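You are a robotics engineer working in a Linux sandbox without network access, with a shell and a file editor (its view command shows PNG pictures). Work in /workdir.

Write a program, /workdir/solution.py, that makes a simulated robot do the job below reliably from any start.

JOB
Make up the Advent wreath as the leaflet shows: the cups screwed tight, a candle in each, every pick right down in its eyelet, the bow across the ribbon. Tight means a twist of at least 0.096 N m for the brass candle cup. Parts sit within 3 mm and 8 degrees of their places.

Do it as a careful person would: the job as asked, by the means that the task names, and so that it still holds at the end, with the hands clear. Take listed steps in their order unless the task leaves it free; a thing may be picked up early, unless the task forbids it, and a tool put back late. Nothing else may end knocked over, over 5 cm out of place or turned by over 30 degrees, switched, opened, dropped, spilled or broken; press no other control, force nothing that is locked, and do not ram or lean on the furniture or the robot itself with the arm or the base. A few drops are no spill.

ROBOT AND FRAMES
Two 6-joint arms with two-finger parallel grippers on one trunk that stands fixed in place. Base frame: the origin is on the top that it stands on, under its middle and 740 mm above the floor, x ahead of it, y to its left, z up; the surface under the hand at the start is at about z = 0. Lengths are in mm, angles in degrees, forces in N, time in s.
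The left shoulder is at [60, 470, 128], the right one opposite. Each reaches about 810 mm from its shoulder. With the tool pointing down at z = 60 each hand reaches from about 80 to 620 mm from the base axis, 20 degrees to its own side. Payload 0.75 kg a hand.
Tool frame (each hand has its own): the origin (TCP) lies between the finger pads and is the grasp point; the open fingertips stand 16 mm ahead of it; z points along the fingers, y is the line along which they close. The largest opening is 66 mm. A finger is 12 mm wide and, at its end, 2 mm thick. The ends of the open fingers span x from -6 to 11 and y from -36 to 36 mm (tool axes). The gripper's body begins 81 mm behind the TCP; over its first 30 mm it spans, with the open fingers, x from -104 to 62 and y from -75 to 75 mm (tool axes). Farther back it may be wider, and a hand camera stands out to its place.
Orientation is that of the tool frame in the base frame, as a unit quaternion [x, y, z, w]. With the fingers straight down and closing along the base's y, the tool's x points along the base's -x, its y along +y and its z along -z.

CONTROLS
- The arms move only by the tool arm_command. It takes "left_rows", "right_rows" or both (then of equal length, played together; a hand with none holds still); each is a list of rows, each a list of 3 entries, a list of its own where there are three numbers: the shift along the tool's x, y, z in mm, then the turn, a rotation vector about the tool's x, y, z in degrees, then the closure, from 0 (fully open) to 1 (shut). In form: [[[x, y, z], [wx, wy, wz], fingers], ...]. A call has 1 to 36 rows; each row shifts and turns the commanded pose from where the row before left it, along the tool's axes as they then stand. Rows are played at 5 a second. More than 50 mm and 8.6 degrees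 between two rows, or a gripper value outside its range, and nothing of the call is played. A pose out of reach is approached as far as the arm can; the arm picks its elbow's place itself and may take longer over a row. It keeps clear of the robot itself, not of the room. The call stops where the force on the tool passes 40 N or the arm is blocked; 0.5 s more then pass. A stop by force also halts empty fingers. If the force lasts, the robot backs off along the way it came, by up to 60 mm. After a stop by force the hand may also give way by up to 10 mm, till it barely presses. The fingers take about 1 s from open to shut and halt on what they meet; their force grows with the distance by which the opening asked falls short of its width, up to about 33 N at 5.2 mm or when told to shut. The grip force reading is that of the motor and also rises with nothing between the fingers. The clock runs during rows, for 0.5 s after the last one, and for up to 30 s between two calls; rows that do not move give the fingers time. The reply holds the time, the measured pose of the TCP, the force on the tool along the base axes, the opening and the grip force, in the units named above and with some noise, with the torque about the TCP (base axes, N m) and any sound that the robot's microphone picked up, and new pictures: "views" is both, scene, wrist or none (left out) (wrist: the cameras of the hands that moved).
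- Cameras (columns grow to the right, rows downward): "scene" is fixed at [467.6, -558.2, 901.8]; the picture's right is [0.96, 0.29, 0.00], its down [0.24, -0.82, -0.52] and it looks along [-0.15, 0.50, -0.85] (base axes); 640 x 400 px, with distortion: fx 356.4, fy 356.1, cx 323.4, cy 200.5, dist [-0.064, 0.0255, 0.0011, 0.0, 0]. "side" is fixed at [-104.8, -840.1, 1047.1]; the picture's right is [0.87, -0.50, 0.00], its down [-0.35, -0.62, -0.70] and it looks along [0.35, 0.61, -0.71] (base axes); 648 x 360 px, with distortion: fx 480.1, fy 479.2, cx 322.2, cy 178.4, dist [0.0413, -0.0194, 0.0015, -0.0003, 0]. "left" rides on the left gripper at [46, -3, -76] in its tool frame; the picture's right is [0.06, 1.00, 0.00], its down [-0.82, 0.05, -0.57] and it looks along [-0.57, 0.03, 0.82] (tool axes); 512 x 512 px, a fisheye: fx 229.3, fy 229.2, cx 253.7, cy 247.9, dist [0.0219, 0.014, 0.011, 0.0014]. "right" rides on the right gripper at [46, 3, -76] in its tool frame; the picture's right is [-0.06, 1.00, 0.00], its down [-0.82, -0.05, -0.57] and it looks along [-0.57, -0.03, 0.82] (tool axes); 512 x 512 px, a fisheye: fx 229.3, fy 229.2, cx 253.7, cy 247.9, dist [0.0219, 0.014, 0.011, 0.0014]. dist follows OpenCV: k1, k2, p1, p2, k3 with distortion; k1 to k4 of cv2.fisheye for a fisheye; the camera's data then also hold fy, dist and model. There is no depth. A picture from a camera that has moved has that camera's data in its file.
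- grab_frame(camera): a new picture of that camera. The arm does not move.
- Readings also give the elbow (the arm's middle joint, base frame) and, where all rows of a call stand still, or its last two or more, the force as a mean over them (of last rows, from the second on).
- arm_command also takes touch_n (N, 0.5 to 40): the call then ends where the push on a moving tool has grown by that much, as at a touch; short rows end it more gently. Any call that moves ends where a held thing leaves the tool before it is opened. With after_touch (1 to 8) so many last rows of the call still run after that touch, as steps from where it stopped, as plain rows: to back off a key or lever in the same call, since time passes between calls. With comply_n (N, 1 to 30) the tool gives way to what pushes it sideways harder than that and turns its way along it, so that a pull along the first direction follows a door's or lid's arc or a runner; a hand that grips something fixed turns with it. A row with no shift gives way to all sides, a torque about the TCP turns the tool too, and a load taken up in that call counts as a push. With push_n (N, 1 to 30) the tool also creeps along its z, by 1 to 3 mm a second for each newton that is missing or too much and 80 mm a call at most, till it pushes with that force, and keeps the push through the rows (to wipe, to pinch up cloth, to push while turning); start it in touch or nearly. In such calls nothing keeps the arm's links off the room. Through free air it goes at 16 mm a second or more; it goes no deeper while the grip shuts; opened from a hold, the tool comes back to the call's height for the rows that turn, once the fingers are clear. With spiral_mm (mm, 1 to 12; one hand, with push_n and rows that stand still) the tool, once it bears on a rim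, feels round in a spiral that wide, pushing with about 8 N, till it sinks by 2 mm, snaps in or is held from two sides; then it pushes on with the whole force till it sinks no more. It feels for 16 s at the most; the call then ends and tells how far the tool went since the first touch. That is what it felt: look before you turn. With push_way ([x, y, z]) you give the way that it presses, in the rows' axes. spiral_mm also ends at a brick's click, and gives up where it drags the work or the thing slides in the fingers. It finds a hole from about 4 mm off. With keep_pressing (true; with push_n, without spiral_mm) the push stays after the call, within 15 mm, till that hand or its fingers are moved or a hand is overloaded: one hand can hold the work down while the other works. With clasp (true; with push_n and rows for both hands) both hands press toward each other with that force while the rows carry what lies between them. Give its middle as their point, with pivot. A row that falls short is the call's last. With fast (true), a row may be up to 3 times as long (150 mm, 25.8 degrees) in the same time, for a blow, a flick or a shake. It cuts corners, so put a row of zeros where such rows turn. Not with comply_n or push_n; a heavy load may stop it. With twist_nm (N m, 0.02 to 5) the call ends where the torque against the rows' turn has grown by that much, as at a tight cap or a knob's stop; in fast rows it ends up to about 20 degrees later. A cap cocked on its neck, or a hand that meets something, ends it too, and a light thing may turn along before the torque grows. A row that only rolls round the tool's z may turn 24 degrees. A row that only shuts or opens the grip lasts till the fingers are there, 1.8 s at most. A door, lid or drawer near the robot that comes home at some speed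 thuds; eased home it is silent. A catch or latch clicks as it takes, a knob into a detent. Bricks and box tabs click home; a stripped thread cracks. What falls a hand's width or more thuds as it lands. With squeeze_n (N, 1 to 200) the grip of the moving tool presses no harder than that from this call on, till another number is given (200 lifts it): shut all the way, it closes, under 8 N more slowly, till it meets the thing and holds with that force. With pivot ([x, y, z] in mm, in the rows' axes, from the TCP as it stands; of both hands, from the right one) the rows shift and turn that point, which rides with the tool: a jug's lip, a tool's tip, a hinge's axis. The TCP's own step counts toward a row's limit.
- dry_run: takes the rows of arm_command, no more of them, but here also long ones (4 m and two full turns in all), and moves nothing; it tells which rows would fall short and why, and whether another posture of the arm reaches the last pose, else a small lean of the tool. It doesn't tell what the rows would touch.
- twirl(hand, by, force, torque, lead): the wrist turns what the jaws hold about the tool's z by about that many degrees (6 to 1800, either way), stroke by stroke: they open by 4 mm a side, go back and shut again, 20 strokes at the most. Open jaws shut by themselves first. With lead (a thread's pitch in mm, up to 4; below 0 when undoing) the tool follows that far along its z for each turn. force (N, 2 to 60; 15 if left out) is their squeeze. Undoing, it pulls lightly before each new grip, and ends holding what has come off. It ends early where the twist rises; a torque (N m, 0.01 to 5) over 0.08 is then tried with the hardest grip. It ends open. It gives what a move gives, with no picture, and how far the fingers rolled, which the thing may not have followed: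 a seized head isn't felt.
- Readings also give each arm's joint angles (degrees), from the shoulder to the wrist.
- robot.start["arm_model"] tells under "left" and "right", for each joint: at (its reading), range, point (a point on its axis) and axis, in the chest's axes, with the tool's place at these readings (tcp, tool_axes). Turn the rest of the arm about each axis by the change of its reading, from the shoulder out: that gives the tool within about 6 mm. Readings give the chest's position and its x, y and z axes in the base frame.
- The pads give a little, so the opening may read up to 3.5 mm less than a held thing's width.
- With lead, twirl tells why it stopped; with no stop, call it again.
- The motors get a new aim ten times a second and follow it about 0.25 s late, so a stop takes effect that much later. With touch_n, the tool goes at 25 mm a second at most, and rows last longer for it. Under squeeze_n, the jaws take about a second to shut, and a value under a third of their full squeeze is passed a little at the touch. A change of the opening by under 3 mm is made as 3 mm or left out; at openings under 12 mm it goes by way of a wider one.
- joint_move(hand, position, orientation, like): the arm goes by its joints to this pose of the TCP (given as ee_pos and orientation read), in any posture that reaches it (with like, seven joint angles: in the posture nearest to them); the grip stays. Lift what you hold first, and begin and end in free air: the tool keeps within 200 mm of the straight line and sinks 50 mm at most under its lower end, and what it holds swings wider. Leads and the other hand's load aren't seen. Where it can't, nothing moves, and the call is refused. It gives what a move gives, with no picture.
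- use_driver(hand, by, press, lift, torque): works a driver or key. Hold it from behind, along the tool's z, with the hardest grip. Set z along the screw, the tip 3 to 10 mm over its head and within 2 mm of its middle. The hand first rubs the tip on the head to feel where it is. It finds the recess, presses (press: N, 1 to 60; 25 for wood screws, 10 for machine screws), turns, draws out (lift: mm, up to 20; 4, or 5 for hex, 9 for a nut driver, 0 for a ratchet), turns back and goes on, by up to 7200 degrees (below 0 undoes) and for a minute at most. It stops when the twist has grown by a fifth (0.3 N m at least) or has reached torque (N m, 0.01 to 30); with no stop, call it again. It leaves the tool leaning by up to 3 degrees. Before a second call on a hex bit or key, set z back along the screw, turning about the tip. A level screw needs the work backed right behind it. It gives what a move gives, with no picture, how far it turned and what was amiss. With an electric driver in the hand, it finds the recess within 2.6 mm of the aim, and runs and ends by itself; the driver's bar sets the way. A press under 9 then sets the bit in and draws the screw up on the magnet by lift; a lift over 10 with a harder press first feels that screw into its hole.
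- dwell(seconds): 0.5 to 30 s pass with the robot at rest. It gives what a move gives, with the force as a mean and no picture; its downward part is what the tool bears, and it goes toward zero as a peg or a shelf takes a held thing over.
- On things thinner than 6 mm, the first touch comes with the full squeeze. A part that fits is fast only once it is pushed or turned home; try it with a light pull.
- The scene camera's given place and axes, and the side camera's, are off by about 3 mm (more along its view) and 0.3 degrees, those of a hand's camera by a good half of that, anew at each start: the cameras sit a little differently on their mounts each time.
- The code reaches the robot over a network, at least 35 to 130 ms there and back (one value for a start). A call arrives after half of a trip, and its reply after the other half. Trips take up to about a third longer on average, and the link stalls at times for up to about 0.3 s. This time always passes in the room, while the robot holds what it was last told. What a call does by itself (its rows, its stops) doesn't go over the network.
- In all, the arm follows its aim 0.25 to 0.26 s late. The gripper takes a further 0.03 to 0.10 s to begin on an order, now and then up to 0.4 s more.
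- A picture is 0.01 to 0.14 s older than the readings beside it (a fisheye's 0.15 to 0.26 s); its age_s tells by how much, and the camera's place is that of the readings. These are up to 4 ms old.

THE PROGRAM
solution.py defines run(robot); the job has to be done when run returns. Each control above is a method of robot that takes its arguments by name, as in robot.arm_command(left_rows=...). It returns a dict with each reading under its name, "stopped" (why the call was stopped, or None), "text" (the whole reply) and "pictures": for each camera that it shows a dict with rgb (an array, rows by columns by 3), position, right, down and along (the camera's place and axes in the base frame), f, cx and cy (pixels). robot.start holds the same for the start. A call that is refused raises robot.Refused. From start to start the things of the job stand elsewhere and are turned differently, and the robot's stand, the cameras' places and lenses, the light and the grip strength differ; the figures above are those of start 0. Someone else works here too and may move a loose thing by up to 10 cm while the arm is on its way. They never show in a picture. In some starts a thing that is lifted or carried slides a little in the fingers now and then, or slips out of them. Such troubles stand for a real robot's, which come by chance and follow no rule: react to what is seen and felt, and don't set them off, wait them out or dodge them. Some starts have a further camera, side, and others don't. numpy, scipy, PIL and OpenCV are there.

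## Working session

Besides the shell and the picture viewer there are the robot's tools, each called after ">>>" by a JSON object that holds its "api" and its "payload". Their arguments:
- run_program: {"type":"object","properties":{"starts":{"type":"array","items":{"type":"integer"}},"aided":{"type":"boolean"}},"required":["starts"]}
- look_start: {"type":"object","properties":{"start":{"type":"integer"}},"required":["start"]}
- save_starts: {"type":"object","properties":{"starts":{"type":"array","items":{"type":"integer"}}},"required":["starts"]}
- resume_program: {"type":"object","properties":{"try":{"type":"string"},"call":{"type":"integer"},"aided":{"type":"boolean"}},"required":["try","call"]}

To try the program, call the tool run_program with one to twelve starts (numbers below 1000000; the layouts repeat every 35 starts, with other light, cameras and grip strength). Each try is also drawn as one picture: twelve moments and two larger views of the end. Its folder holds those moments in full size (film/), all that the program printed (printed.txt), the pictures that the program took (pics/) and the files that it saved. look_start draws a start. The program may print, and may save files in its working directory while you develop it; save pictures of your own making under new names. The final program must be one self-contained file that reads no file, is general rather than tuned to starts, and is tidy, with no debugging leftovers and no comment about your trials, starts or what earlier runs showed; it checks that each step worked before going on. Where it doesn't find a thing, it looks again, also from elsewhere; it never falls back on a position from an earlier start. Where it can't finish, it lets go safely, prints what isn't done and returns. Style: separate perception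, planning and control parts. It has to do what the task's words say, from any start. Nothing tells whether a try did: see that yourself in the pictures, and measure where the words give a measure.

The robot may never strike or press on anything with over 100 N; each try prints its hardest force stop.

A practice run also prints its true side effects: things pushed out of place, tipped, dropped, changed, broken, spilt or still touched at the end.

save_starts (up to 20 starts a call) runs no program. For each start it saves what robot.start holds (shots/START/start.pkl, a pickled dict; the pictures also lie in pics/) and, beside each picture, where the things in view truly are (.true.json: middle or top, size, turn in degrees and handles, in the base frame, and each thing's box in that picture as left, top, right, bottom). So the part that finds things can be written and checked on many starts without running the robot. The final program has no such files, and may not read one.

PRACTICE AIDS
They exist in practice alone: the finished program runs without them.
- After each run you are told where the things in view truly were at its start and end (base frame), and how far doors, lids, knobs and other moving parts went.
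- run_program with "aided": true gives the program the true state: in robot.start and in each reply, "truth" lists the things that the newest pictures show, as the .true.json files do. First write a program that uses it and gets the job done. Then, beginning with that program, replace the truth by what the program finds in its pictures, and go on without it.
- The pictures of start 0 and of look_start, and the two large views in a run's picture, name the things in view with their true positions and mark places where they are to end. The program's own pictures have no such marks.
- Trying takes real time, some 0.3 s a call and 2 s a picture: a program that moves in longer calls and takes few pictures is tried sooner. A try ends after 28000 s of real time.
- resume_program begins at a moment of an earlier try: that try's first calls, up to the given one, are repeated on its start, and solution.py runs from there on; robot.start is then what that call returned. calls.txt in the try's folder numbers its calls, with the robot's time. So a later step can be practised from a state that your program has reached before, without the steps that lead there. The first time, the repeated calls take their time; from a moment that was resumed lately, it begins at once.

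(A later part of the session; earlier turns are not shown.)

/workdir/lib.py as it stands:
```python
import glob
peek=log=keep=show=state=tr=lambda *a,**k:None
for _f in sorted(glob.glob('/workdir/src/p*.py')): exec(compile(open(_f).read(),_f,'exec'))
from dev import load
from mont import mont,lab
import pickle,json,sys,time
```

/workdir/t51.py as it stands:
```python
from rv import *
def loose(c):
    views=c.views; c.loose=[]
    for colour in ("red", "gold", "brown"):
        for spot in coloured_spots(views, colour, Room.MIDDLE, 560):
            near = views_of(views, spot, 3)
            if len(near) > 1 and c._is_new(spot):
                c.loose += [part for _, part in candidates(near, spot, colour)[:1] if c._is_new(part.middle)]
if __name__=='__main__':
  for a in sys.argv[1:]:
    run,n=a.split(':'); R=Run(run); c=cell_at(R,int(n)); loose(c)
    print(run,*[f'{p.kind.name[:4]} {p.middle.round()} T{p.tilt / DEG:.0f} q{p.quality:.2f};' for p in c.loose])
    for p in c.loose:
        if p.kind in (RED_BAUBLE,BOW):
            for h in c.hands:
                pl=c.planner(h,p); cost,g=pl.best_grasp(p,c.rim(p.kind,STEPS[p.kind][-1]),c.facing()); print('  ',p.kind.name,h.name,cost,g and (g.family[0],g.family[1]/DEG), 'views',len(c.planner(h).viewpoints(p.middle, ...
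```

```bash
cd /workdir && cat src/p70_cell* src/p40_parts*
```

```text
class Cell:
    """The two hands and what their cameras have shown of the ring and the parts."""

    def __init__(self, robot):
        self.robot = robot
        self.hands = [Hand(robot, "left"), Hand(robot, "right")]
        self.balance = {hand.name: white_balance(robot.start["pictures"][hand.name]["rgb"]) for hand in self.hands}
        self.ring = self.room = None
        self.surveys = 0
        self.loose = []
        self.mounted = []  # pairs of kind and seat

    def other(self, hand):
        return self.hands[hand is self.hands[0]]

    def nearest_hands(self, point):
        return sorted(self.hands, key=lambda hand: norm(point - hand.kin.shoulder))

    def view(self, hand, picture=None):
        picture = picture or hand.look()
        view = View(hand.kin, picture, hand.reading, hand.opening, self.balance[hand.name])
        if hand.held:
            view.hide(hand.load)
        keep(view)  # dev
        return view

    def view_of(self, hand, point):
        """A view in which the parts in front of the point count as hiding it."""
        view = self.view(hand)
        for part in self.parts():
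            if norm(part.middle - view.pose[:3, 3]) < norm(point - view.pose[:3, 3]) - 28:
                view.hide(part)
        return view

    # ---- moving about ----

    def rim(self, kind, seat):
        return np.r_[seat_points(self.ring)[seat, :2], SEAT_RIM[kind]]

    def facing(self):
        """Bearing of the bow's long axis."""
        return self.ring[2] + np.pi / 2

    def seated(self, kind, seat):
        """The part as it stands when it is right down in its seat."""
        return Part(kind, frame(self.rim(kind, seat) - UP * SEAT_DEPTH[kind] - kind.tip, turn(UP * self.facing())))

    def parts(self, without=None):
        """All known parts, but for a loose one or those on a seat."""
        loose = [part for part in self.loose if part is not without]
        return loose + [self.seated(kind, seat) for kind, seat in self.mounted if seat != without]

    def planner(self, hand, without=None):
        self.room.furnish(self.ring, self.parts(without))
        return Planner(self.room, hand, self.other(hand))

    def travel(self, hand, posture):
        hand.go(self.planner(hand).route(posture))

    def park(self, hand):
        if np.abs(hand.q - hand.rest_posture).max() > 5 * DEG:
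            self.travel(hand, hand.rest_posture)

    # ---- the ring ----

    def _sight_ring(self, view, sightings):
        """Add the seats that this view shows to the sightings, and bring the calibration up to date."""
        if not sightings:
            middle = find_ring_middle(view)
            self.ring[:2] = self.ring[:2] if middle is None else middle
        turns = np.arange(-12, 13, 2) if sightings else np.arange(0, 360, 2)
        score, ring, scale = match_ring(view, self.ring, [], 54, turns * DEG, np.arange(0.85, 1.16, 0.03))
        found = measure_seats(view, ring, [], scale) if score > 1.8 else {}
        if len(found) > 2:
            self.ring, _ = calibrate([*sightings, (view, found)], self.ring if sightings else ring)
            sightings.append((view, measure_seats(view, self.ring, []) or found))

    def _circle_ring(self, hand, sightings):
        """Look at the ring in postures that differ in every joint."""
        for back, z, pitch, lean, roll in ((10, 170, 0, 0, 0), (50, 125, 0, 0, 70), (10, 120, 35, 0, 0),
                                           (50, 125, 0, 0, -70), (40, 130, 10, 25, 0), (40, 130, 10, -25, 0)):
            way = self.ring[:2] - hand.kin.shoulder[:2]
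            outward = level(bearing(way))
            spot = hand.kin.shoulder + outward * min(norm(way) - back, 545 + 200 * np.sin(pitch * DEG))
            rotation = turn(outward * lean * DEG) @ turn(cross(outward, UP) * pitch * DEG) @ axes(-UP, -outward)
            hand.go([hand.posture(frame((*spot[:2], z if sightings else 170), rotation @ turn(UP * roll * DEG)))])
            self._sight_ring(self.view(hand), sightings)
        hand.go([hand.rest_posture])

    def calibrate(self):
        """Find the ring, and the arms' errors from looks at it."""
        self.ring, sightings = np.r_[Room.MIDDLE, 0.0], []
        for hand in self.hands:
            self._sight_ring(self.view(hand, self.robot.start["pictures"][hand.name]), sightings)
            hand.renew_aim()
        self.hands[0].go([self.hands[0].rest_posture])
        for _ in range(3):
            for hand in self.hands[::-1]:
                self._circle_ring(hand, sightings)
            if all(sum(view.kin is hand.kin for view, _ in sightings) > 3 for hand in self.hands):
                self.ring, misfit = calibrate(sightings, self.ring)
                log('misfit', misfit, len(sightings), self.ring)  # dev
                if misfit < 1.2:
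                    self.room = Room(self.ring, [hand.kin.shoulder for hand in self.hands])
                    return
            sightings = []
            for hand in self.hands:
                hand.kin.errors = 0 * hand.kin.errors
        raise Trouble("the ring is not to be seen")

    def view_from(self, hand, tool):
        self.travel(hand, hand.posture(tool))
        return self.view(hand)

    def locate_ring(self, hand):
        """Find the ring anew, wherever it has got to."""
        self.park(self.other(hand))
        outward = level(bearing(self.ring[:2] - hand.kin.shoulder[:2]))
        for slope, distance in ((32, 290), (42, 340)):
            rotation = axes(outward * np.tan(slope * DEG) - UP, -outward)
            eye = np.r_[self.ring[:2], RING_Z] - distance * rotation[:, 2]
            view = self.view_from(hand, frame(eye - rotation @ hand.kin.mount()[:3, 3], rotation))
            middle = find_ring_middle(view)
            if middle is not None:
                turns = np.arange(-180, 180, 2) * DEG
                score, ring, _ = match_ring(view, np.r_[middle, self.ring[2]], self.mounted, 18, turns)
                log('locate ring', score, ring / (1, 1, DEG), 'was', self.ring / (1, 1, DEG))  # dev
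                if score > 1.5:
                    self.ring = ring
                    return
        raise Trouble("the ring is not to be seen")

    def sight_seat(self, view, kind, seat):
        """The rim of a seat as this view shows it, or None."""
        if kind is CANDLE:
            cup = self.sight_cup(view, seat, 0.0)
            return cup and cup.tip + UP * (SEAT_RIM[CANDLE] - SEAT_RIM[CUP] + SEAT_DEPTH[CUP])
        _, ring, _ = match_ring(view, self.ring, self.mounted, 12, np.arange(-4, 5, 2) * DEG)
        for guess in (self.ring, ring):
            found = measure_seats(view, guess, self.mounted)
            if seat in found:
                self.ring, rise = fit_ring(view, found, guess)
                log('   seat', seat, list(found), view.on_plane(found[seat], RING_Z + rise), 'ring', self.ring / (1, 1, DEG))  # dev
                return view.on_plane(found[seat], RING_Z + rise) + UP * (SEAT_RIM[kind] - RING_Z)
        log('   seat not found', list(found))  # dev
        return None

    def sight_cup(self, view, seat, rise):
        """The cup that stands that much above its seat as this view shows it, or None. The ring's place follows it."""
        guess = shifted(self.seated(CUP, seat).pose, rise * UP)
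        cup = measure(CUP, [view], guess, np.r_[10, 10, 0.4, np.full(3, 0.3 * DEG)], RING_Z + rise + 5)
        show(view, cup, 'cup')  # dev
        if cup.quality < 0.55:
            return None
        found = {**measure_seats(view, self.ring, self.mounted), seat: view.project(np.r_[cup.middle[:2], RING_Z])}
        self.ring, _ = fit_ring(view, found, self.ring)
        return cup

    # ---- the parts ----

    def survey(self):
        """Look over the table, each time from somewhere else, and note the loose parts."""
        views = []
        for hand in self.hands:
            self.park(self.other(hand))
            side = np.sign(hand.kin.shoulder[1])
            for radius, angle in ((250, -15), (370, -15), (490, -15), (490, -45), (490, -70), (370, -62), (250, -62)):
                outward = level(side * (angle + 9 * (self.surveys % 3)) * DEG)
                spot = hand.kin.shoulder + outward * (radius - 25 * (self.surveys % 2))
                views.append(self.view_from(hand, frame((*spot[:2], 215), axes(-UP, -outward))))
        self.surveys += 1
        self.room.map_ground(views)
        self.loose = []
        for colour in ("red", "gold", "brown"):
            for spot in coloured_spots(views, colour, Room.MIDDLE, 560):
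                near = views_of(views, spot, 3)
                if len(near) > 1 and self._is_new(spot):
                    self.loose += [part for _, part in candidates(near, spot, colour)[:1] if self._is_new(part.middle)]
        log('survey', *[f'{p.kind.name[:4]} {p.middle.round()} T{p.tilt / DEG:.0f} q{p.quality:.2f};' for p in self.loose])  # dev

    def _is_new(self, point):
        """Whether something seen there is neither a known part nor belongs to the ring or the room."""
        for part in self.parts():
            if np.linalg.norm(place(part.pose, part.kind.corners) - point, axis=1).min() < 17:
                return False
        on_ring = abs(norm(point[:2] - self.ring[:2]) - RING_RADIUS) < 34 and point[2] < RING_Z + 5
        return not on_ring and point[2] > self.room.fixed[self.room.cells(point)]

    def look_round(self, point, without):
        """Views from near by and from several sides, of the loose part or the seat at that point."""
        hand = self.nearest_hands(point)[0]
        self.park(self.other(hand))
        hand.grip(Hand.OPEN)
        surroundings = copy.copy(self.planner(hand, without).room)
        postures, views = self.planner(hand).viewpoints(point, 3, surroundings), []
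        while postures:
            postures.sort(key=lambda q: -norm(q - hand.q))
            self.travel(hand, postures.pop())
            views.append(self.view_of(hand, point))
        return views

    def examine(self, part):
        """Look closely at a loose part; returns what it turns out to be, or None."""
        views, colour = self.look_round(part.middle, part), part.kind.colour
        self.loose.remove(part)
        there = len(views) > 1 and coloured_spots(views, colour, part.middle, 28)
        found = there and (identify(views, part.middle, colour) or identify(views, there[0], colour))
        if not found or found.quality < 0.42 or not self._is_new(found.middle):
            log('examine: nothing')  # dev
            return None
        for view in views:  # dev
            show(view, found, 'examine')  # dev
        tr(self, views[0], found.kind, found.middle)  # dev
        self.loose.append(found)
        return found

    def _surplus(self, kind):
        """How many more parts of that kind seem to be there than the wreath takes."""
        return sum(part.kind is kind for part in self.parts()) - len(STEPS[kind])

    def find(self, kind):
        """A loose part of that kind, seen from near by."""
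        for round_number in range(4):
            if round_number:
                self.survey()
            self.loose.sort(key=lambda part: (part.kind is not kind, norm(part.middle[:2] - self.ring[:2])))
            for part in list(self.loose):
                mistaken = part.kind.colour == kind.colour and (self._surplus(part.kind) > 0 or round_number > 1)
                if part.kind is kind or mistaken and not (part.kind is CANDLE and part.tilt < 5 * DEG):
                    found = self.examine(part)
                    if found and found.kind is kind:
                        return found
                    if not found and not round_number and self._surplus(kind) < 0:
                        break
        raise Trouble(f"no {kind.name} is to be seen")

    def is_seated(self, hand, kind, seat, rise=0.0):
        """Whether the part that the hand has just left stands in its seat.

        It is looked at from several sides if there is doubt, or if it would look much the same lying.
        """
        due, floor = shifted(self.seated(kind, seat).pose, rise * UP), SEAT_RIM[kind] + 2
        alike_lying = kind.round and kind.has_stem
        for closely in (True,) if alike_lying else (False, True):
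            views = self.look_round(due[:3, 3], seat) if closely else [self.view_of(hand, due[:3, 3])]
            part = measure(kind, views, due, np.r_[4, 4, 4, np.full(3, 4 * DEG)], floor)
            gap, ray = part.middle - due[:3, 3], unit(due[:3, 3] - views[0].pose[:3, 3])
            gap -= 0 if closely else 0.65 * ray * (gap @ ray)
            askew = 0 if kind.round else abs(wrap(2 * (bearing(part.pose[:3, 0]) - self.facing()))) / 2
            for view in views:  # dev
                show(view, part, 'done')  # dev
            log('   seated?', part.middle - due[:3, 3], gap, 'askew %.0f' % (askew / DEG), closely)  # dev
            tr(self, views[0], kind, due[:3, 3])  # dev
            if part.quality > 0.4 and norm(gap) < 3 + 2.5 * closely and part.tilt < 10 * DEG and askew < 6 * DEG:
                return not (alike_lying and looks_fallen(part, views))
        return False


# ======================================================================================
# Perception: the parts
# ======================================================================================

class Window:
    """A square cut-out of a view, as a pinhole camera aimed at a part would see it."""

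    FINE = 3

    def __init__(self, view, centre, half, cell):
        self.view, self.cell, self.cells = view, cell, 2 * int(half / cell)
        self.eye = view.pose[:3, 3]
        self.rotation = axes(centre - self.eye, view.pose[:3, 0])
        self.focal = norm(centre - self.eye) / cell
        steps = (np.arange(2 * self.cells) - self.cells + 0.5) / 2
        u, v = np.meshgrid(steps, steps)
        self.pixels = view.project(self.eye + np.stack([u, v, np.full_like(u, self.focal)], -1) @ self.rotation.T)
        self.seen = self.cut(view.seen)

    def cut(self, image):
        return cv2.resize(self.view.sample(image, self.pixels), (self.cells, self.cells), interpolation=cv2.INTER_AREA)

    def draw(self, kind, pose, floor=-np.inf):
        """Coverage of each cell by the part's body and by its stem. What is below the floor is sunk in."""
        corners = place(pose, kind.corners)
        corners[:, 2] = np.maximum(corners[:, 2], floor)
        corners = (corners - self.eye) @ self.rotation
        flat = (corners[:, :2] * (self.focal / corners[:, 2:]) + self.cells / 2) * self.FINE - 0.5
        flat = np.int32(flat * 16 + 0.5)
        canvas = np.zeros((self.cells * self.FINE, self.cells * self.FINE, 2), np.uint8)
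        stem_in_front = pose[:3, 2] @ self.rotation[:, 2] > 0
        for piece, paint in kind.pieces if stem_in_front else kind.pieces[::-1]:
            cv2.fillConvexPoly(canvas, cv2.convexHull(flat[piece]), paint, cv2.LINE_8, 4)
        return np.float32(cv2.resize(canvas, (self.cells, self.cells), interpolation=cv2.INTER_AREA)) / 255
< truncated lines 293-299 >
...d, self.cell = kind, cell
        self.windows = [Window(view, centre, kind.size + slack, cell) for view in views]
        self.targets, self.weights = [], []
        for window in self.windows:
            evidence = np.dstack([window.cut(window.view.evidence(surface)) for surface in (kind.colour, "stem")])
            target = (evidence / np.maximum(window.seen, 0.1)[..., None] + 1) / 2
            # Green that is too broad for a stem is fir, and tells nothing.
            fir = cv2.dilate(cv2.erode(np.uint8(target[..., 1] > 0.3), disc(6.5 / cell)), disc(11 / cell))
            stem = (0.5 + 0.5 * target[..., 1]) * (1 - fir) * kind.has_stem
            self.targets.append(blur(target, 0.8))
            self.weights.append(np.dstack([np.ones_like(stem), stem]) * (window.seen > 0.9)[..., None] * cell)
        self.target, self.weight = np.ravel(self.targets), np.ravel(self.weights)

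    def coverage(self, pose, floor):
        return np.concatenate([blur(window.draw(self.kind, pose, floor), 0.8).ravel() for window in self.windows])

    def gain(self, pose, floor=-np.inf):
        """Area in mm2 that the part explains at this pose, less the area that it covers wrongly."""
        coverage = self.coverage(pose, floor)
        return float(self.weight ** 2 @ (coverage * (2 * self.target - coverage)))

    def fit(self, pose, prior, spread, floor=-np.inf, rounds=8):
        """Pose that fits best, near the prior within that spread (mm and radians, along the base's axes)."""
        probes = np.diag([0.7 * self.cell] * 3 + [0.7 * self.cell / 20] * 3)
        stiffness = 3.0 * len(self.windows) / np.asarray(spread) ** 2
        for _ in range(rounds):
            coverage = self.coverage(pose, floor)
            slopes = np.array([(self.coverage(nudged(pose, probe), floor) - coverage) * self.weight / probe.sum()
                               for probe in probes])
            pull = slopes @ ((self.target - coverage) * self.weight) + stiffness * difference(pose, prior)
            step = np.linalg.solve(slopes @ slopes.T + np.diag(stiffness), pull)
            length = np.abs(step / probes.sum(0)).max()
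            pose = nudged(pose, step * min(1.3, 4 / max(length, 1e-9)))
            if length < 0.1:
                break
        return pose

    def search(self, guesses, spread, floor, tries):
        """The fits that begin at the likeliest guesses, the best first."""
        guesses = sorted(guesses, key=lambda guess: -self.gain(guess, floor))
        fits = [self.fit(guess, guess, spread, floor, rounds=10) for guess in guesses[:tries]]
        return sorted(fits, key=lambda fit: -self.gain(fit, floor))

    def quality(self, pose, floor=-np.inf):
        """From -1 to 1: how well the body's colour fills its outline and ends there."""
        inside, around = np.zeros(2), np.zeros(2)
        reach = np.ones((2 * int(2.5 / self.cell + 0.5) + 1,) * 2)
        for window, target, weight in zip(self.windows, self.targets, self.weights):
            body = window.draw(self.kind, pose, floor)[..., 0]
            near = cv2.dilate(body, reach)
            for total, zone in ((inside, body), (around, cv2.dilate(near, reach) - near)):
                total += (zone * weight[..., 0] * target[..., 0]).sum(), (zone * weight[..., 0]).sum()
        return float(inside[0] / (inside[1] + 20) - around[0] / (around[1] + 20))


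def outline_points(view, kind, pose, floor, stem_only):
    """Points of the part, in its own frame, that lie on its outline in the view, and the outline's normals there."""
    pixels = np.float32(view.project(place(pose, kind.corners)))
    covered = np.zeros_like(view.seen)
    points, normals = [], []
    for piece, _ in kind.pieces:
        hull = piece.start + cv2.convexHull(pixels[piece], returnPoints=False)[:, 0]
        cv2.fillConvexPoly(covered, np.int32(pixels[hull] * 16), 1, cv2.LINE_8, 4)
        hull = np.r_[hull, hull[0]]
        sides = np.diff(pixels[hull], axis=0)
        way = np.r_[0, np.cumsum(np.linalg.norm(sides, axis=1))]
        stops = np.arange(0.5, way[-1], 1.5)
        points.append(np.column_stack([np.interp(stops, way, column) for column in kind.corners[hull].T]))
        normals.append(unit(sides[np.searchsorted(way, stops) - 1][:, ::-1] * (1, -1)))
    points, normals = np.concatenate(points), np.concatenate(normals)
    beside = view.project(place(pose, points)) + 2 * normals
    free = view.sample(view.seen - covered, beside[None])[0] > 0.7
    free &= (place(pose, points)[:, 2] > floor + 1) & (points[:, 2] < (kind.tip[2] + 17 if stem_only else np.inf))
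    return points[free], normals[free]


def find_edges(view, pixels, normals, reach):
    """Distance along each normal to the clearest change of colour, and how far to trust it."""
    steps = np.arange(-2 * reach - 3, 2 * reach + 4) / 2
    profiles = view.sample(view.rgb, pixels[:, None] + normals[:, None] * steps[:, None])
    change = np.linalg.norm(profiles[:, 4:] - profiles[:, :-4], axis=2)
    best = 1 + (change * np.exp(-0.7 * (steps[2:-2] / reach) ** 2))[:, 1:-1].argmax(1)
    before, peak, after = (change[np.arange(len(best)), best + k] for k in (-1, 0, 1))
    offsets = steps[2:-2][best] + np.clip((after - before) / np.maximum(2 * peak - before - after, 1e-3), -2, 2) / 4
    return offsets, peak ** 2 / (peak ** 2 + 25 ** 2)


def fit_edges(kind, views, pose, prior, spread, floor=-np.inf, wander=0.01, stem_only=False):
    """Pose that lays the outline on the pictures' edges, and the share of it that has found one.

    Each picture may be off by about `wander` pixels as a whole.
    """
    probes = np.diag([0.3] * 3 + [0.01] * 3)
    shifts = np.zeros((len(views), 2))
    stiffness = np.r_[1 / np.asarray(spread) ** 2, np.full(shifts.size, wander ** -2)]
    for reach in (5, 5, 4, 3, 3, 2, 2, 2):
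        sightings = []
        for k, view in enumerate(views):
            points, normals = outline_points(view, kind, pose, floor, stem_only)
            if len(points):
                pixels = view.project(place(pose, points))
                slopes = np.zeros((len(points), len(stiffness)))
                for j, probe in enumerate(probes):
                    moves = view.project(place(nudged(pose, probe), points)) - pixels
                    slopes[:, j] = (moves * normals).sum(1) / probe[j]
                slopes[:, 6 + 2 * k:8 + 2 * k] = normals
                sightings.append((slopes, *find_edges(view, pixels + shifts[k], normals, reach)))
        if not sightings:
            return pose, 0.0
        slopes, offsets, trust = map(np.concatenate, zip(*sightings))
        step, pull = np.zeros(len(stiffness)), stiffness * np.r_[difference(pose, prior), -shifts.ravel()]
        for _ in range(4):
            agreement = 1 / (1 + ((offsets - slopes @ step) / (0.15 * reach ** 1.7)) ** 2)
            weighted = slopes.T * trust * agreement
            step = np.linalg.solve(weighted @ slopes + np.diag(stiffness), weighted @ offsets + pull)
        pose, shifts = nudged(pose, step[:6]), shifts + step[6:].reshape(-1, 2)
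    return pose, float(agreement @ trust / len(trust))


class Part:
    """A part that has been seen, with how well its colour fits and the share of its outline that lies on edges."""

    def __init__(self, kind, pose, quality=1.0, on_edges=1.0):
        self.kind, self.pose, self.quality, self.on_edges = kind, pose, quality, on_edges

    @property
    def middle(self):
        return self.pose[:3, 3]

    @property
    def tip(self):
        return place(self.pose, self.kind.tip)

    @property
    def tilt(self):
        return between(self.pose[:3, 2], UP)


UPRIGHT = np.r_[20, 20, 20, np.array([0.3, 0.3, 60]) * DEG]
ANY_WAY = np.r_[20, 20, 20, np.array([40, 40, 40]) * DEG]


def floor_of(part):
    """Height below which a loose part is hidden: a standing candle is sunk in its rack."""
    return RACK_Z if part.kind is CANDLE and part.tilt < 10 * DEG else -np.inf


def views_of(views, point, most):
    """The nearest views that show the point and what is round it."""
    around = point + 12 * np.r_[np.eye(3), -np.eye(3)]
    showing = [view for view in views if view.sample(view.seen, view.project(around)[None]).mean() > 0.6]
    return sorted(showing, key=lambda view: norm(view.pose[:3, 3] - point))[:most]


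def attitudes(kind):
    """Rotations that spread over all the ways in which that kind can lie."""
    count = 150 if kind.round and kind.has_stem else 40
    tilts = [turn(level(2.39996 * k) * np.arccos(1 - 2 * k / (count - 1))) for k in range(count)]
    return [tilt @ turn(UP * spin) for tilt in tilts for spin in kind.spins]


def recognise(kind, views, point, lying):
    """Fits of that kind near the point, standing or else lying: pairs of the area explained and the part."""
    floor, spread, tries = (-np.inf, ANY_WAY, 5) if lying else (RACK_Z if kind is CANDLE else -np.inf, UPRIGHT, 2)
    rotations = attitudes(kind) if lying else [turn(UP * spin) for spin in kind.spins]
    lengthwise = 0.5 * kind.size * (UP if kind.round else X)
    support = 0 if lying or kind is CUP else MAT_Z
    for shares in ((-1, 0, 1), (0,)):
        outline = Outline(kind, views, point, 2.0, slack=8 * len(shares))
        guesses = [frame(point + share * rotation @ lengthwise, rotation) for rotation in rotations for share in shares]
        fits = outline.search(guesses, spread, floor, tries)
        point = fits[0][:3, 3]
        for pose in fits:
            if support - 7 < place(pose, kind.corners)[:, 2].min() < (25 if floor > 0 else 70):
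                yield outline.gain(pose, floor) / len(views), Part(kind, pose, outline.quality(pose, floor))


def coloured_spots(views, colour, middle, reach):
    """Points near the middle where all views agree on that colour, the clearest first."""
    size, cells, heights = 4.0, int(reach / 4.0), (12, 24, 36, 48, 62)
    layers = []
    for z in heights:
        evidence, seen = pooled_evidence(views, colour, middle, cells, size, z)
        layers.append(evidence / (seen + 0.3) * (seen > 1.5))
    filled = blur(np.dstack(layers), 1.3)
    best = filled.max(2)
    spots = []
    while best.max() > 0.15:
        i, j = np.unravel_index(best.argmax(), best.shape)
        column = np.maximum(filled[i, j] - 0.7 * best[i, j], 0)
        spots.append(np.r_[middle[:2] + (np.array([i, j]) - cells) * size, column @ heights / column.sum()])
        cv2.circle(best, (int(j), int(i)), 5, 0, -1)
    return spots


def measure(kind, views, guess, spread, floor=-np.inf):
    """The part near a guess of its pose, fitted by its colour and then by its edges."""
    pose = guess
    for cell, slack in ((2.0, 16), (1.0, 4)):
        outline = Outline(kind, views, pose[:3, 3], cell, slack)
        pose = outline.fit(pose, guess, spread, floor)
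    pose, share = fit_edges(kind, views, pose, guess, spread, floor, wander=1.5 if len(views) > 1 else 0.01)
    return Part(kind, pose, outline.quality(pose, floor), share)


# How far a part may have moved in the fingers, along and about the tool's axes.
GRIPPED = np.r_[0.4, 0.35, 0.4, np.array([0.12, 0.6, 0.12]) * DEG]
SWIVELLED = np.r_[0.15, 0.15, 0.15, np.array([2, 10, 2]) * DEG]
SLIPPED = np.r_[4, 0.7, 4, np.array([6, 12, 6]) * DEG]


def measure_held(view, held, touched):
    """The part between the fingers, in the tool frame.

    One view tells little of distance and lean, so the part is taken to be where it was if its edges allow.
    A pick whose tip has touched something may have swivelled.
    """
    views, kind = [view.of_load(held.kind)], held.kind

    def fitted(guess, prior, spread):
        pose, share = fit_edges(kind, views, guess, prior, spread, stem_only=kind is CONE)
        if kind in BAUBLES:
            share = np.sqrt(share * fit_edges(kind, views, pose, pose, 0.1 * GRIPPED, stem_only=True)[1])
        return Part(kind, pose, on_edges=share)

    if kind in BAUBLES:
        spread = np.maximum(GRIPPED, SWIVELLED)
    elif kind is CONE:
        spread = SWIVELLED if touched else GRIPPED * (1.8, 1, 1.8, 25, 1.5, 25)
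    else:
        spread = GRIPPED
    guesses = [nudged(held.pose, np.r_[0, 0, 0, Y * angle * DEG]) for angle in (0, -7, 7, -14, 14)]
    near = max((fitted(guess, held.pose, spread) for guess in guesses), key=lambda part: part.on_edges)
    outline = Outline(kind, views, held.middle, 1.0, 12)
    slid = max((outline.fit(guess, held.pose, SLIPPED) for guess in guesses), key=outline.gain)
    rotations = [rotation for rotation in attitudes(kind)
                 if kind is not CANDLE or rotation[:, 2] @ held.pose[:3, 2] > 0]
    turned = outline.search([frame(slid[:3, 3], rotation) for rotation in rotations], 2 * SLIPPED, -np.inf, 3)[0]
    doubt = 0.22 if kind is CONE else 0.1
    options = [(near, 0), (fitted(slid, slid, 0.3 * SLIPPED), doubt),
               (fitted(turned, turned, 0.3 * SLIPPED), doubt + 0.05)]
    measure_held.options = options  # dev
    return max(options, key=lambda option: option[0].on_edges - option[1])[0]


def looks_fallen(part, views):
    """Whether the part would explain clearly more of the views if it lay there instead of standing."""
    standing = [gain for gain, _ in recognise(part.kind, views, part.middle, False)]
    lying = [gain for gain, other in recognise(part.kind, views, part.middle, True) if other.tilt > 40 * DEG]
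    log('   lying', max(lying + [0]), max(standing + [0]))  # dev
    return max(lying + [0]) > 1.1 * max(standing + [0]) + 10


def candidates(views, point, colour):
    """Fits of the kinds of that colour near the point, as pairs of merit and part, the likeliest first.

    A large kind can cover two neighbours at once, so the area explained is weighted by how cleanly the kind fits.
    """
    found = []
    for kind in [kind for kind in KINDS if kind.colour == colour]:
        fits = [(0.97 * gain - 15 if lying and kind.round else gain - 5 * lying, part)
                for lying in (False, True) for gain, part in recognise(kind, views, point, lying) if part.quality > 0.45]
        found += [(merit * max(fits, key=rating)[1].quality ** 2, part) for merit, part in fits]
    return sorted(found, key=rating, reverse=True)


def identify(views, point, colour):
    """The part of that colour near the point as close views show it, or None.

    A cup or a candle fills much the same outline in several attitudes; its edges decide between them.
    """
    found, rivals = candidates(views, point, colour), []
    for merit, part in found:
        close = part.kind is found[0][1].kind and not part.kind.has_stem and merit > 0.88 * found[0][0]
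        if not rivals or close and all(between(part.pose[:3, 2], rival.pose[:3, 2]) > 15 * DEG for rival in rivals):
            spread = UPRIGHT if part.tilt < 3 * DEG else ANY_WAY
            rivals.append(measure(part.kind, views, part.pose, spread, floor_of(part)))
    return max(rivals, key=lambda part: part.on_edges - 0.04 * (part.tilt > 3 * DEG), default=None)
```

```bash
cd /workdir && cat src/p00* src/p20* src/p30*; cat cv_.py
```

```text
"""Make up the Advent wreath: cups, pine cones, gold baubles, red baubles, bow, candles.

Lengths are in mm, angles in radians, poses are 4 x 4 matrices in the base frame.
"""
import copy
import functools
import heapq
import itertools

import cv2
import numpy as np
from scipy.optimize import least_squares
from scipy.spatial.distance import cdist
from scipy.spatial.transform import Rotation


# ======================================================================================
# What the leaflet and the parts look like
# ======================================================================================

MAT_Z = 12.0
MAT_SIZE = np.array([313.0, 794.0])
RACK_Z = 32.0
RING_Z = 45.0
RING_RADIUS = 95.0
# Bearings from the ribbon: four discs with a stud each, then seven eyelets.
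SEAT_ANGLES = np.array([45, 135, 225, 315, 0, 75, 105, 165, 195, 255, 285]) * DEG
STUDS = (0, 1, 2, 3)
RIBBON_EYELET = 4


def seat_points(ring):
    """The seats' middles for a ring given as x, y and the ribbon's bearing."""
    angles = SEAT_ANGLES + ring[2]
    return np.column_stack([ring[0] + RING_RADIUS * np.cos(angles), ring[1] + RING_RADIUS * np.sin(angles),
                            np.full(len(angles), RING_Z)])


def lathe(*profile):
    """Corners of a round body, from pairs of radius and height."""
    return np.array([radius * level(k * np.pi / 12) + z * UP for radius, z in profile for k in range(24)])


def box(x, y, z):
    return np.array(list(itertools.product(x, y, z)), float)


def bow_loops():
    """The strips of the bow's two loops."""
    course = [(5, 3.5, 25.5), (17, 8, 21), (26, 11.5, 18.5), (32, 12.7, 21), (34, 13, 27)]
    course += [(x, y, 54 - z) for x, y, z in course[-2::-1]]
    return [np.array([(side * x, edge * y, z) for x, y, z in pair for edge in (1, -1)], float)
            for pair in itertools.pairwise(course) for side in (1, -1)]


class Kind:
    """A kind of part as convex pieces. Its origin is the middle of its body, its z axis points up."""

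    def __init__(self, name, colour, middle, body, stem=(), trim=(), round_body=True):
        self.name, self.colour, self.round = name, colour, round_body
        self.tip = np.array([0.0, 0.0, -middle])
        pieces = [*body, *trim, *stem]
        paints = [(255, 0)] * len(body) + [(0, 0)] * len(trim) + [(0, 255)] * len(stem)
        self.corners = np.concatenate(pieces) + self.tip
        ends = np.cumsum([0] + [len(piece) for piece in pieces])
        self.pieces = [(slice(a, b), paint) for (a, b), paint in zip(itertools.pairwise(ends), paints)]
        self.has_stem = len(stem) > 0
        self.spins = [0.0] if round_body else np.arange(6) * np.pi / 6
        self.size = float(np.linalg.norm(self.corners, axis=1).max())


STEM = [lathe((2.4, 0), (3, 1), (3, 19))]
BALL = lathe(*[(15.05 * np.sin(a), 36 - 15.05 * np.cos(a)) for a in np.arange(0.5, 12) * np.pi / 12])
CAP = lathe((5.5, 18), (5.5, 22))
KNOT = np.r_[box((-6, 6), (-5, 5), (18, 36)), box((-6, 6), (-7.5, 7.5), (20.5, 33.5))]
CUP_FOOT = [lathe((12, 0), (12, 2.5), (7, 3.5)), lathe((7, 3), (7, 8))]
DRIP_PLATE = lathe((8, 8), (21, 12), (21, 13.3))
SOCKET = [lathe((12.7, 11), (12.7, 30)), lathe((12.7, 29), (14, 31), (14, 32))]

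CUP = Kind("cup", "gold", 16, [*CUP_FOOT, DRIP_PLATE, *SOCKET])
CONE = Kind("pine cone", "brown", 38, [lathe((6, 18), (11.5, 25), (14.3, 34), (13.5, 43), (8.5, 54), (2, 62))], STEM)
GOLD_BAUBLE = Kind("gold bauble", "gold", 36, [BALL, CAP], STEM)
RED_BAUBLE = Kind("red bauble", "red", 36, [BALL], STEM, trim=[CAP])
BOW = Kind("bow", "red", 27, [KNOT, *bow_loops()], STEM, round_body=False)
CANDLE = Kind("candle", "red", 50, [lathe(*[(11, z) for z in range(0, 91, 18)], (3, 98))])
KINDS = [CUP, CONE, GOLD_BAUBLE, RED_BAUBLE, BOW, CANDLE]
BAUBLES = (GOLD_BAUBLE, RED_BAUBLE)
# The leaflet's steps in their order, with the seats that each fills.
STEPS = {CUP: STUDS, CONE: (6, 9), GOLD_BAUBLE: (7, 8), RED_BAUBLE: (5, 10), BOW: (RIBBON_EYELET,), CANDLE: STUDS}
# The height of a seat's rim, and how far the tip sinks below it.
SEAT_RIM = {CUP: 51.0, CONE: 42.5, GOLD_BAUBLE: 42.5, RED_BAUBLE: 42.5, BOW: 42.5, CANDLE: 75.5}
SEAT_DEPTH = {CUP: 7.0, CONE: 16.5, GOLD_BAUBLE: 16.5, RED_BAUBLE: 16.5, BOW: 16.5, CANDLE: 18.5}

# A finger and its foot as convex bodies in the tool frame, with y counted from half the opening.
FINGER = [np.array([(8.2, 0, 16), (8.2, 2.4, 16), (-2, 0, 16), (-24, 6, -58), (22, 19, -42)]),
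          np.array([(27, 5, -47), (28, 27, -47), (30, 28, -64), (24, 32, -70), (-24, 6, -58), (-24, 30, -75)])]


# ======================================================================================
# Perception: pictures
# ======================================================================================

def ramp(values, middle, width):
    return np.clip((values - middle) / width, -1, 1)


def blur(image, sigma):
    return cv2.GaussianBlur(image, (0, 0), sigma)


def disc(radius):
    return cv2.getStructuringElement(cv2.MORPH_ELLIPSE, (2 * round(radius) + 1,) * 2)


class View:
    """A hand camera's picture with the arm's state at that moment."""

    def __init__(self, kin, picture, reading, opening, balance):
        self.kin, self.reading, self.opening = kin, reading, opening
        self.torques = kin.weight_torques(reading)
        self.rgb = blur(picture["rgb"].astype(np.float32), 0.7) * balance
        self.update()

    def camera(self, errors=None):
        return self.kin.forward(self.reading + self.kin.joint_errors(self.torques, errors)) @ self.kin.mount(errors)

    def update(self):
        """Take up the arm's latest calibration."""
        self._set_pose(self.camera(), with_fingers=True)

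    def _set_pose(self, pose, with_fingers):
        self.pose, self.maps = pose, {}
        self.seen = np.zeros(self.rgb.shape[:2], np.float32)
        cv2.circle(self.seen, np.int32(self.kin.lens.centre), 250, 1, -1)
        self.seen[410:] = 0
        if with_fingers:
            self.hide_fingers(pose @ inverse(self.kin.mount()), self.opening)

    def of_load(self, kind):
        """The same view in the tool frame. The fingers only hide what is wider than their opening."""
        view = copy.copy(self)
        view._set_pose(self.kin.mount(), with_fingers=kind in (CUP, BOW))
        return view

    def hide_fingers(self, tool, opening):
        for body, side in itertools.product(FINGER, (1, -1)):
            points = np.concatenate([np.linspace(a, b, 4) for a, b in itertools.combinations(body, 2)])
            self._hide_hull(np.int32(np.round(self.project(place(tool, (points + Y * opening / 2) * (1, side, 1))))))

    def hide(self, part):
        pixels = np.int32(np.round(self.project(place(part.pose, part.kind.corners))))
        for piece, _ in part.kind.pieces:
            self._hide_hull(pixels[piece])

    def _hide_hull(self, pixels):
        hull = cv2.convexHull(pixels)
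        cv2.fillConvexPoly(self.seen, hull, 0)
        cv2.polylines(self.seen, [hull], True, 0, 5)

    def project(self, points, pose=None):
        pose = self.pose if pose is None else pose
        return self.kin.lens.pixels((np.asarray(points) - pose[:3, 3]) @ pose[:3, :3])

    def rays(self, pixels):
        return self.kin.lens.rays(pixels) @ self.pose[:3, :3].T

    def on_plane(self, pixels, z):
        rays = self.rays(pixels)
        return self.pose[:3, 3] + rays * ((z - self.pose[2, 3]) / np.minimum(rays[..., 2:], -1e-3))

    def evidence(self, surface):
        """For each pixel, from -1 to 1, how much it looks like that surface; 0 where hidden. The last two are kept."""
        if surface not in self.maps:
            self.maps = dict([*self.maps.items()][-1:] + [(surface, np.float32(self._likeness(surface) * self.seen))])
        return self.maps[surface]

    def _likeness(self, surface):
        logs = np.log(self.rgb + 8)
        warmth, yellowness = logs[..., 0] - logs[..., 1], logs[..., 1] - logs[..., 2]
        if surface == "fitting":
            return np.minimum(ramp(warmth, -0.08, 0.14), ramp(np.maximum(yellowness, 0) - warmth, -0.22, 0.14))
        if surface == "fir":
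            return ramp(-warmth, 0.12, 0.1)
        if surface == "mat":
            return np.minimum(ramp(-warmth, 0.01, 0.03), ramp(-yellowness, 0.02, 0.03))
        if surface == "wood":
            lit = np.minimum(ramp(yellowness, 0.17, 0.03), ramp(warmth, 0.03, 0.03))
            glaring = np.minimum(ramp(yellowness, 0.02, 0.02), ramp(self.rgb[..., 1], 220, 10))
            wood = np.minimum(np.maximum(lit, glaring), ramp(-yellowness, -0.6, 0.05))
            return np.maximum(wood, np.minimum(ramp(warmth, 0.2, 0.03), 0))
        if surface == "stem":
            green = np.minimum(ramp(yellowness - warmth, 0.2, 0.12), ramp(-warmth, 0.02, 0.04))
            return np.minimum(green, ramp(-yellowness, -1.2, 0.1))
        if surface == "red":
            score = ramp(warmth - 1.5 * np.maximum(yellowness, -0.03), 0.28, 0.14)
            glint = np.minimum(ramp(self.rgb[..., 0], 200, 25), ramp(-yellowness, -0.03, 0.03))
            score = np.maximum(score, glint.clip(-1, 0))
        elif surface == "gold":
            warmth = warmth + 0.3 * np.maximum(yellowness - 0.9, 0)
            score = np.minimum(ramp(yellowness, 0.58, 0.12), ramp(warmth, 0.0, 0.06))
            glint = np.minimum(ramp(self.rgb[..., 0], 190, 20), cv2.morphologyEx(score, cv2.MORPH_CLOSE, disc(9)))
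            score = np.maximum(score, glint)
        else:
            warmth, hue = blur(warmth, 1), blur(warmth - yellowness, 1)
            brown = np.minimum.reduce([ramp(warmth, 0.17, 0.05), ramp(hue, -0.04, 0.04), ramp(-hue, -0.2, 0.06)])
            return cv2.morphologyEx(brown, cv2.MORPH_OPEN, np.ones((5, 5)))
        return cv2.morphologyEx(score, cv2.MORPH_CLOSE, np.ones((3, 3)))

    def sample(self, image, pixels):
        pixels = pixels.astype(np.float32)
        return cv2.remap(image, pixels[..., 0], pixels[..., 1], cv2.INTER_LINEAR)

    def from_above(self, image, middle, cells, size, z):
        """The image laid onto a level plane: a grid of x (rows) by y (columns) round the middle."""
        steps = np.arange(-cells, cells + 1) * size
        x, y = np.meshgrid(middle[0] + steps, middle[1] + steps, indexing="ij")
        return self.sample(image, self.project(np.stack([x, y, np.full_like(x, z)], -1)))


def pooled_evidence(views, surface, middle, cells, size, z):
    """On a level grid: the sum of the views' evidence for that surface, and how many of them see each cell."""
    images = (np.dstack([view.evidence(surface), view.seen]) for view in views)
    both = sum(view.from_above(image, middle, cells, size, z) for view, image in zip(views, images))
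    return both[..., 0], both[..., 1]


def white_balance(rgb):
    """Gains that give the blue-grey work mat its usual colour."""
    pixels = blur(rgb.astype(np.float32), 2)[::3, ::3].reshape(-1, 3)
    pixels = pixels[(pixels.min(1) > 60) & (pixels.max(1) < 1.35 * pixels.min(1))]
    blueness = pixels[:, 2] / pixels[:, 0]
    mat = np.median(pixels[blueness > np.percentile(blueness, 95) - 0.06], axis=0)
    return (np.array([0.93, 1.0, 1.08]) * mat[1] / mat).astype(np.float32)


# ======================================================================================
# Perception: the mat and the ring
# ======================================================================================

def covered_by(views, surface, middle, cells, size, z):
    """The cells of a level grid on which the views agree that they show that surface."""
    evidence, seen = pooled_evidence(views, surface, middle, cells, size, z)
    return cv2.morphologyEx(np.float32((evidence > 0.1 * seen) & (seen > 1.5)), cv2.MORPH_OPEN, np.ones((3, 3)))


def find_mat(views, middle, cells, size):
    """The mat's x, y and bearing."""
    covered, best = covered_by(views, "mat", middle, cells, size, MAT_Z), (-1.0, None)
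    for angle in np.arange(-4, 4.1, 0.5):
        square = cv2.warpAffine(covered, cv2.getRotationMatrix2D((cells, cells), -angle, 1), covered.shape)
        _, share, _, (j, i) = cv2.minMaxLoc(blur(cv2.blur(square, np.int32(MAT_SIZE[::-1] / size) | 1), 1))
        shift = turn(UP * angle * DEG) @ (i - cells, j - cells, 0) * size
        best = max(best, (share, np.r_[middle + shift[:2], angle * DEG]), key=rating)
    return best[1]


def band_kernel(inside, outside, size):
    """Filter that answers 1 where a band of radii is positive and the bands round it are negative."""
    cells = int(outside[-1][1] / size) + 1
    radius = np.hypot(*np.mgrid[-cells:cells + 1, -cells:cells + 1]) * size
    within = (radius >= inside[0]) & (radius < inside[1])
    around = sum((radius >= a) & (radius < b) for a, b in outside)
    return (within / within.sum() - around / around.sum()).astype(np.float32) / 2


def find_ring_middle(view):
    """Rough middle of the green ring, or None."""
    middle, cells, size = (350.0, 0.0), 110, 4.0
    green = view.from_above(view.evidence("fir"), middle, cells, size, 40)
    kernel = band_kernel((72, 120), ((0, 45), (145, 165)), size)
    answer = cv2.filter2D(green, -1, kernel, borderType=cv2.BORDER_CONSTANT)
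    best = np.unravel_index(answer.argmax(), answer.shape)
    return np.array(middle) + (np.array(best) - cells) * size if answer.max() > 0.15 else None


def free_seats(mounted):
    return [seat for seat in range(len(SEAT_ANGLES)) if seat not in [taken for _, taken in mounted]]


def match_ring(view, ring, mounted, slack, turns, scales=(1.0,)):
    """Best match of the free seats, the mounted parts and the ribbon near a guess: score, ring and scale."""
    size = 1.5
    reach, cells = int(slack / size), int((slack + 122 * max(scales)) / size) + 2

    @functools.cache
    def round_spots(surface, radius, z):
        image = view.from_above(view.evidence(surface), ring, cells, size, z)
        kernel = band_kernel((0, radius), ((radius + 1, radius + 5),), size)
        answer = np.maximum(cv2.filter2D(image, -1, kernel), 0) ** 2
        return blur(cv2.dilate(answer, np.ones((3, 3))), 1.2)

    red = 0.4 * cv2.blur(np.maximum(view.from_above(view.evidence("red"), ring, cells, size, RING_Z), 0), (7, 7))
    marks = [(red, radius, 0.0) for radius in (80, 110)]
    marks += [(round_spots("fitting", 14 if seat in STUDS else 8, RING_Z), RING_RADIUS, SEAT_ANGLES[seat])
              for seat in free_seats(mounted)]
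    marks += [(round_spots(kind.colour, 22 if kind is CUP else 17, 61), RING_RADIUS, SEAT_ANGLES[seat])
              for kind, seat in mounted if kind not in (BOW, CANDLE)]
    best = (-1.0, ring, 1.0)
    for angle, scale in itertools.product(ring[2] + np.asarray(turns), scales):
        total = 0
        for answer, radius, offset in marks:
            i, j = np.round(cells + scale * radius * level(angle + offset)[:2] / size).astype(int)
            total = total + answer[i - reach:i + reach + 1, j - reach:j + reach + 1]
        if total.max() > best[0]:
            shift = (np.array(np.unravel_index(total.argmax(), total.shape)) - reach) * size
            best = (float(total.max()), np.r_[ring[:2] + shift, angle], scale)
    return best


SPOKES = np.array([level(k * np.pi / 16) for k in range(32)])


def measure_seat(view, point, outline):
    """Pixel of the middle of a fitting near the point, or None. Its outline is its radius along each spoke."""
    steps = np.arange(-4, 4.01, 0.25)
    design = np.column_stack([SPOKES[:, :2], np.ones(32)])
    point = np.array(point)
    for _ in range(3):
        pixels = view.project(point + SPOKES[:, None] * (outline[:, None] + steps)[..., None])
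        whiteness = view.sample(view.rgb, pixels).min(2)
        glaring = (whiteness[:, :8].min(1) > 190) & (outline > 10)
        profiles = np.where(glaring[:, None], ramp(whiteness, 140, 70) * view.sample(view.seen, pixels),
                            view.sample(view.evidence("fitting"), pixels))
        sums = np.cumsum(profiles, axis=1)
        last = np.minimum(sums.argmax(1), len(steps) - 2)
        good = (2 * sums.max(1) - sums[:, -1] > 8) & (last > 1) & (last < len(steps) - 3) & (profiles != 0).all(1)
        if good.sum() < 10:
            return None
        before, after = profiles[np.arange(32), last], profiles[np.arange(32), last + 1]
        edges = steps[last] + 0.25 * np.clip(before / np.maximum(before - after, 1e-3), 0, 1)
        weights = good.astype(float)
        for _ in range(6):
            weighted = design.T * weights
            fit = np.linalg.solve(weighted @ design + np.diag([0.01, 0.01, 0.5]), weighted @ edges)
            weights = good / (1 + ((edges - design @ fit) / 0.4) ** 2)
        point[:2] += fit[:2]
    return view.project(point) if weights.sum() > 15 and abs(fit[2]) < 2 else None


def measure_seats(view, ring, mounted, scale=1.0):
    """Pixels of those free seats that are seen clearly near the guess."""
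    found, points = {}, seat_points(ring)
    points[:, :2] = ring[:2] + scale * (points[:, :2] - ring[:2])
    for seat in free_seats(mounted):
        under_ribbon = (seat == RIBBON_EYELET) & (np.abs(SPOKES @ level(ring[2])) > 0.8)
        pixel = measure_seat(view, points[seat], scale * np.where(under_ribbon, 6.9, 14.5 if seat in STUDS else 8.1))
        if pixel is not None:
            found[seat] = pixel
    return found


def calibrate(sightings, ring):
    """Fit the arms' errors and the ring's place to sightings of its seats; returns the ring and the pixel misfit."""
    kins = list({id(view.kin): view.kin for view, _ in sightings}.values())
    count = len(Kinematics.ERROR_SPREAD)

    def misfit(values):
        points = seat_points(values[:3] * (1, 1, DEG))
        errors = {id(kin): values[3 + i * count:3 + (i + 1) * count] * kin.ERROR_SPREAD for i, kin in enumerate(kins)}
        gaps = [view.project(points[list(found)], view.camera(errors[id(view.kin)])) - list(found.values())
                for view, found in sightings]
        return np.r_[np.concatenate(gaps).ravel() / 1.2, values[3:]]

    guess = np.concatenate([ring / (1, 1, DEG)] + [kin.errors / kin.ERROR_SPREAD for kin in kins])
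    fit = least_squares(misfit, guess, loss="soft_l1", max_nfev=25, ftol=1e-4, diff_step=None)
    for i, kin in enumerate(kins):
        kin.errors = fit.x[3 + i * count:3 + (i + 1) * count] * kin.ERROR_SPREAD
    for view, _ in sightings:
        view.update()
    return fit.x[:3] * (1, 1, DEG), 1.2 * float(np.abs(fit.fun[:-count * len(kins)]).mean())


def fit_ring(view, found, ring):
    """The ring's place and its height above the calibrated one, from the seats that one view shows."""
    def misfit(values):
        points = seat_points(ring + values[:3] * (1, 1, DEG)) + UP * values[3]
        return np.r_[(view.project(points[list(found)]) - list(found.values())).ravel() / 0.5, values / (8, 8, 2, 1.5)]

    values = least_squares(misfit, np.zeros(4), loss="soft_l1").x
    return ring + values[:3] * (1, 1, DEG), values[3]


# rebuild views of a CLEAN run from its pictures (needs save_starts)
from t51 import *
import lib
class Clean:
    def __init__(s,run):
        s.dir=f'/workdir/runs/{run}/pics/'
        class Rb: start=pickle.load(open('/workdir/shots/%s/start.pkl'%run.split('start')[1],'rb'))
        s.c=c=Cell(Rb); s.N={int(f.split('_')[0]):f.split('_')[1][:-5] for f in os.listdir(s.dir) if f.endswith('t.json') and int(f.split('_')[0])}; s.order=sorted(s.N)
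        c.ring,S=np.r_[Room.MIDDLE,0.],[]
        for h in c.hands: c._sight_ring(c.view(h,Rb.start['pictures'][h.name]),S)
        for n in s.order[:12]: c._sight_ring(s.view(n),S)
        c.ring,m=calibrate(S,c.ring); c.room=Room(c.ring,[h.kin.shoulder for h in c.hands])
    def view(s,n,opening=66):
        h=s.c.hands[s.N[n]=='right']; f=s.dir+'%03d_%s.'%(n,h.name); j=json.load(open(f+'json')); j['rgb']=cv2.imread(f+'png')[...,::-1]
        tool=frame(j['position'],Rotation.from_matrix(np.column_stack([j['right'],j['down'],j['along']])).as_matrix())@inverse(h.kin.nominal_mount)
        v=View(h.kin,j,h.kin.solve(tool),opening,s.c.balance[h.name]); v.n=n; return v
    def survey(s,last):
        s.c.views=[s.view(n) for n in [n for n in s.order if n<=last][-14:]]; s.c.room.map_ground(s.c.views); loose(s.c); print(*map(desc,s.c.loose))
def desc(p): return p and f'{p.kind.name[:4]} {p.middle.round()} T{p.tilt / DEG:.0f} q{p.quality:.2f} e{p.on_edges:.2f};'
import os
```

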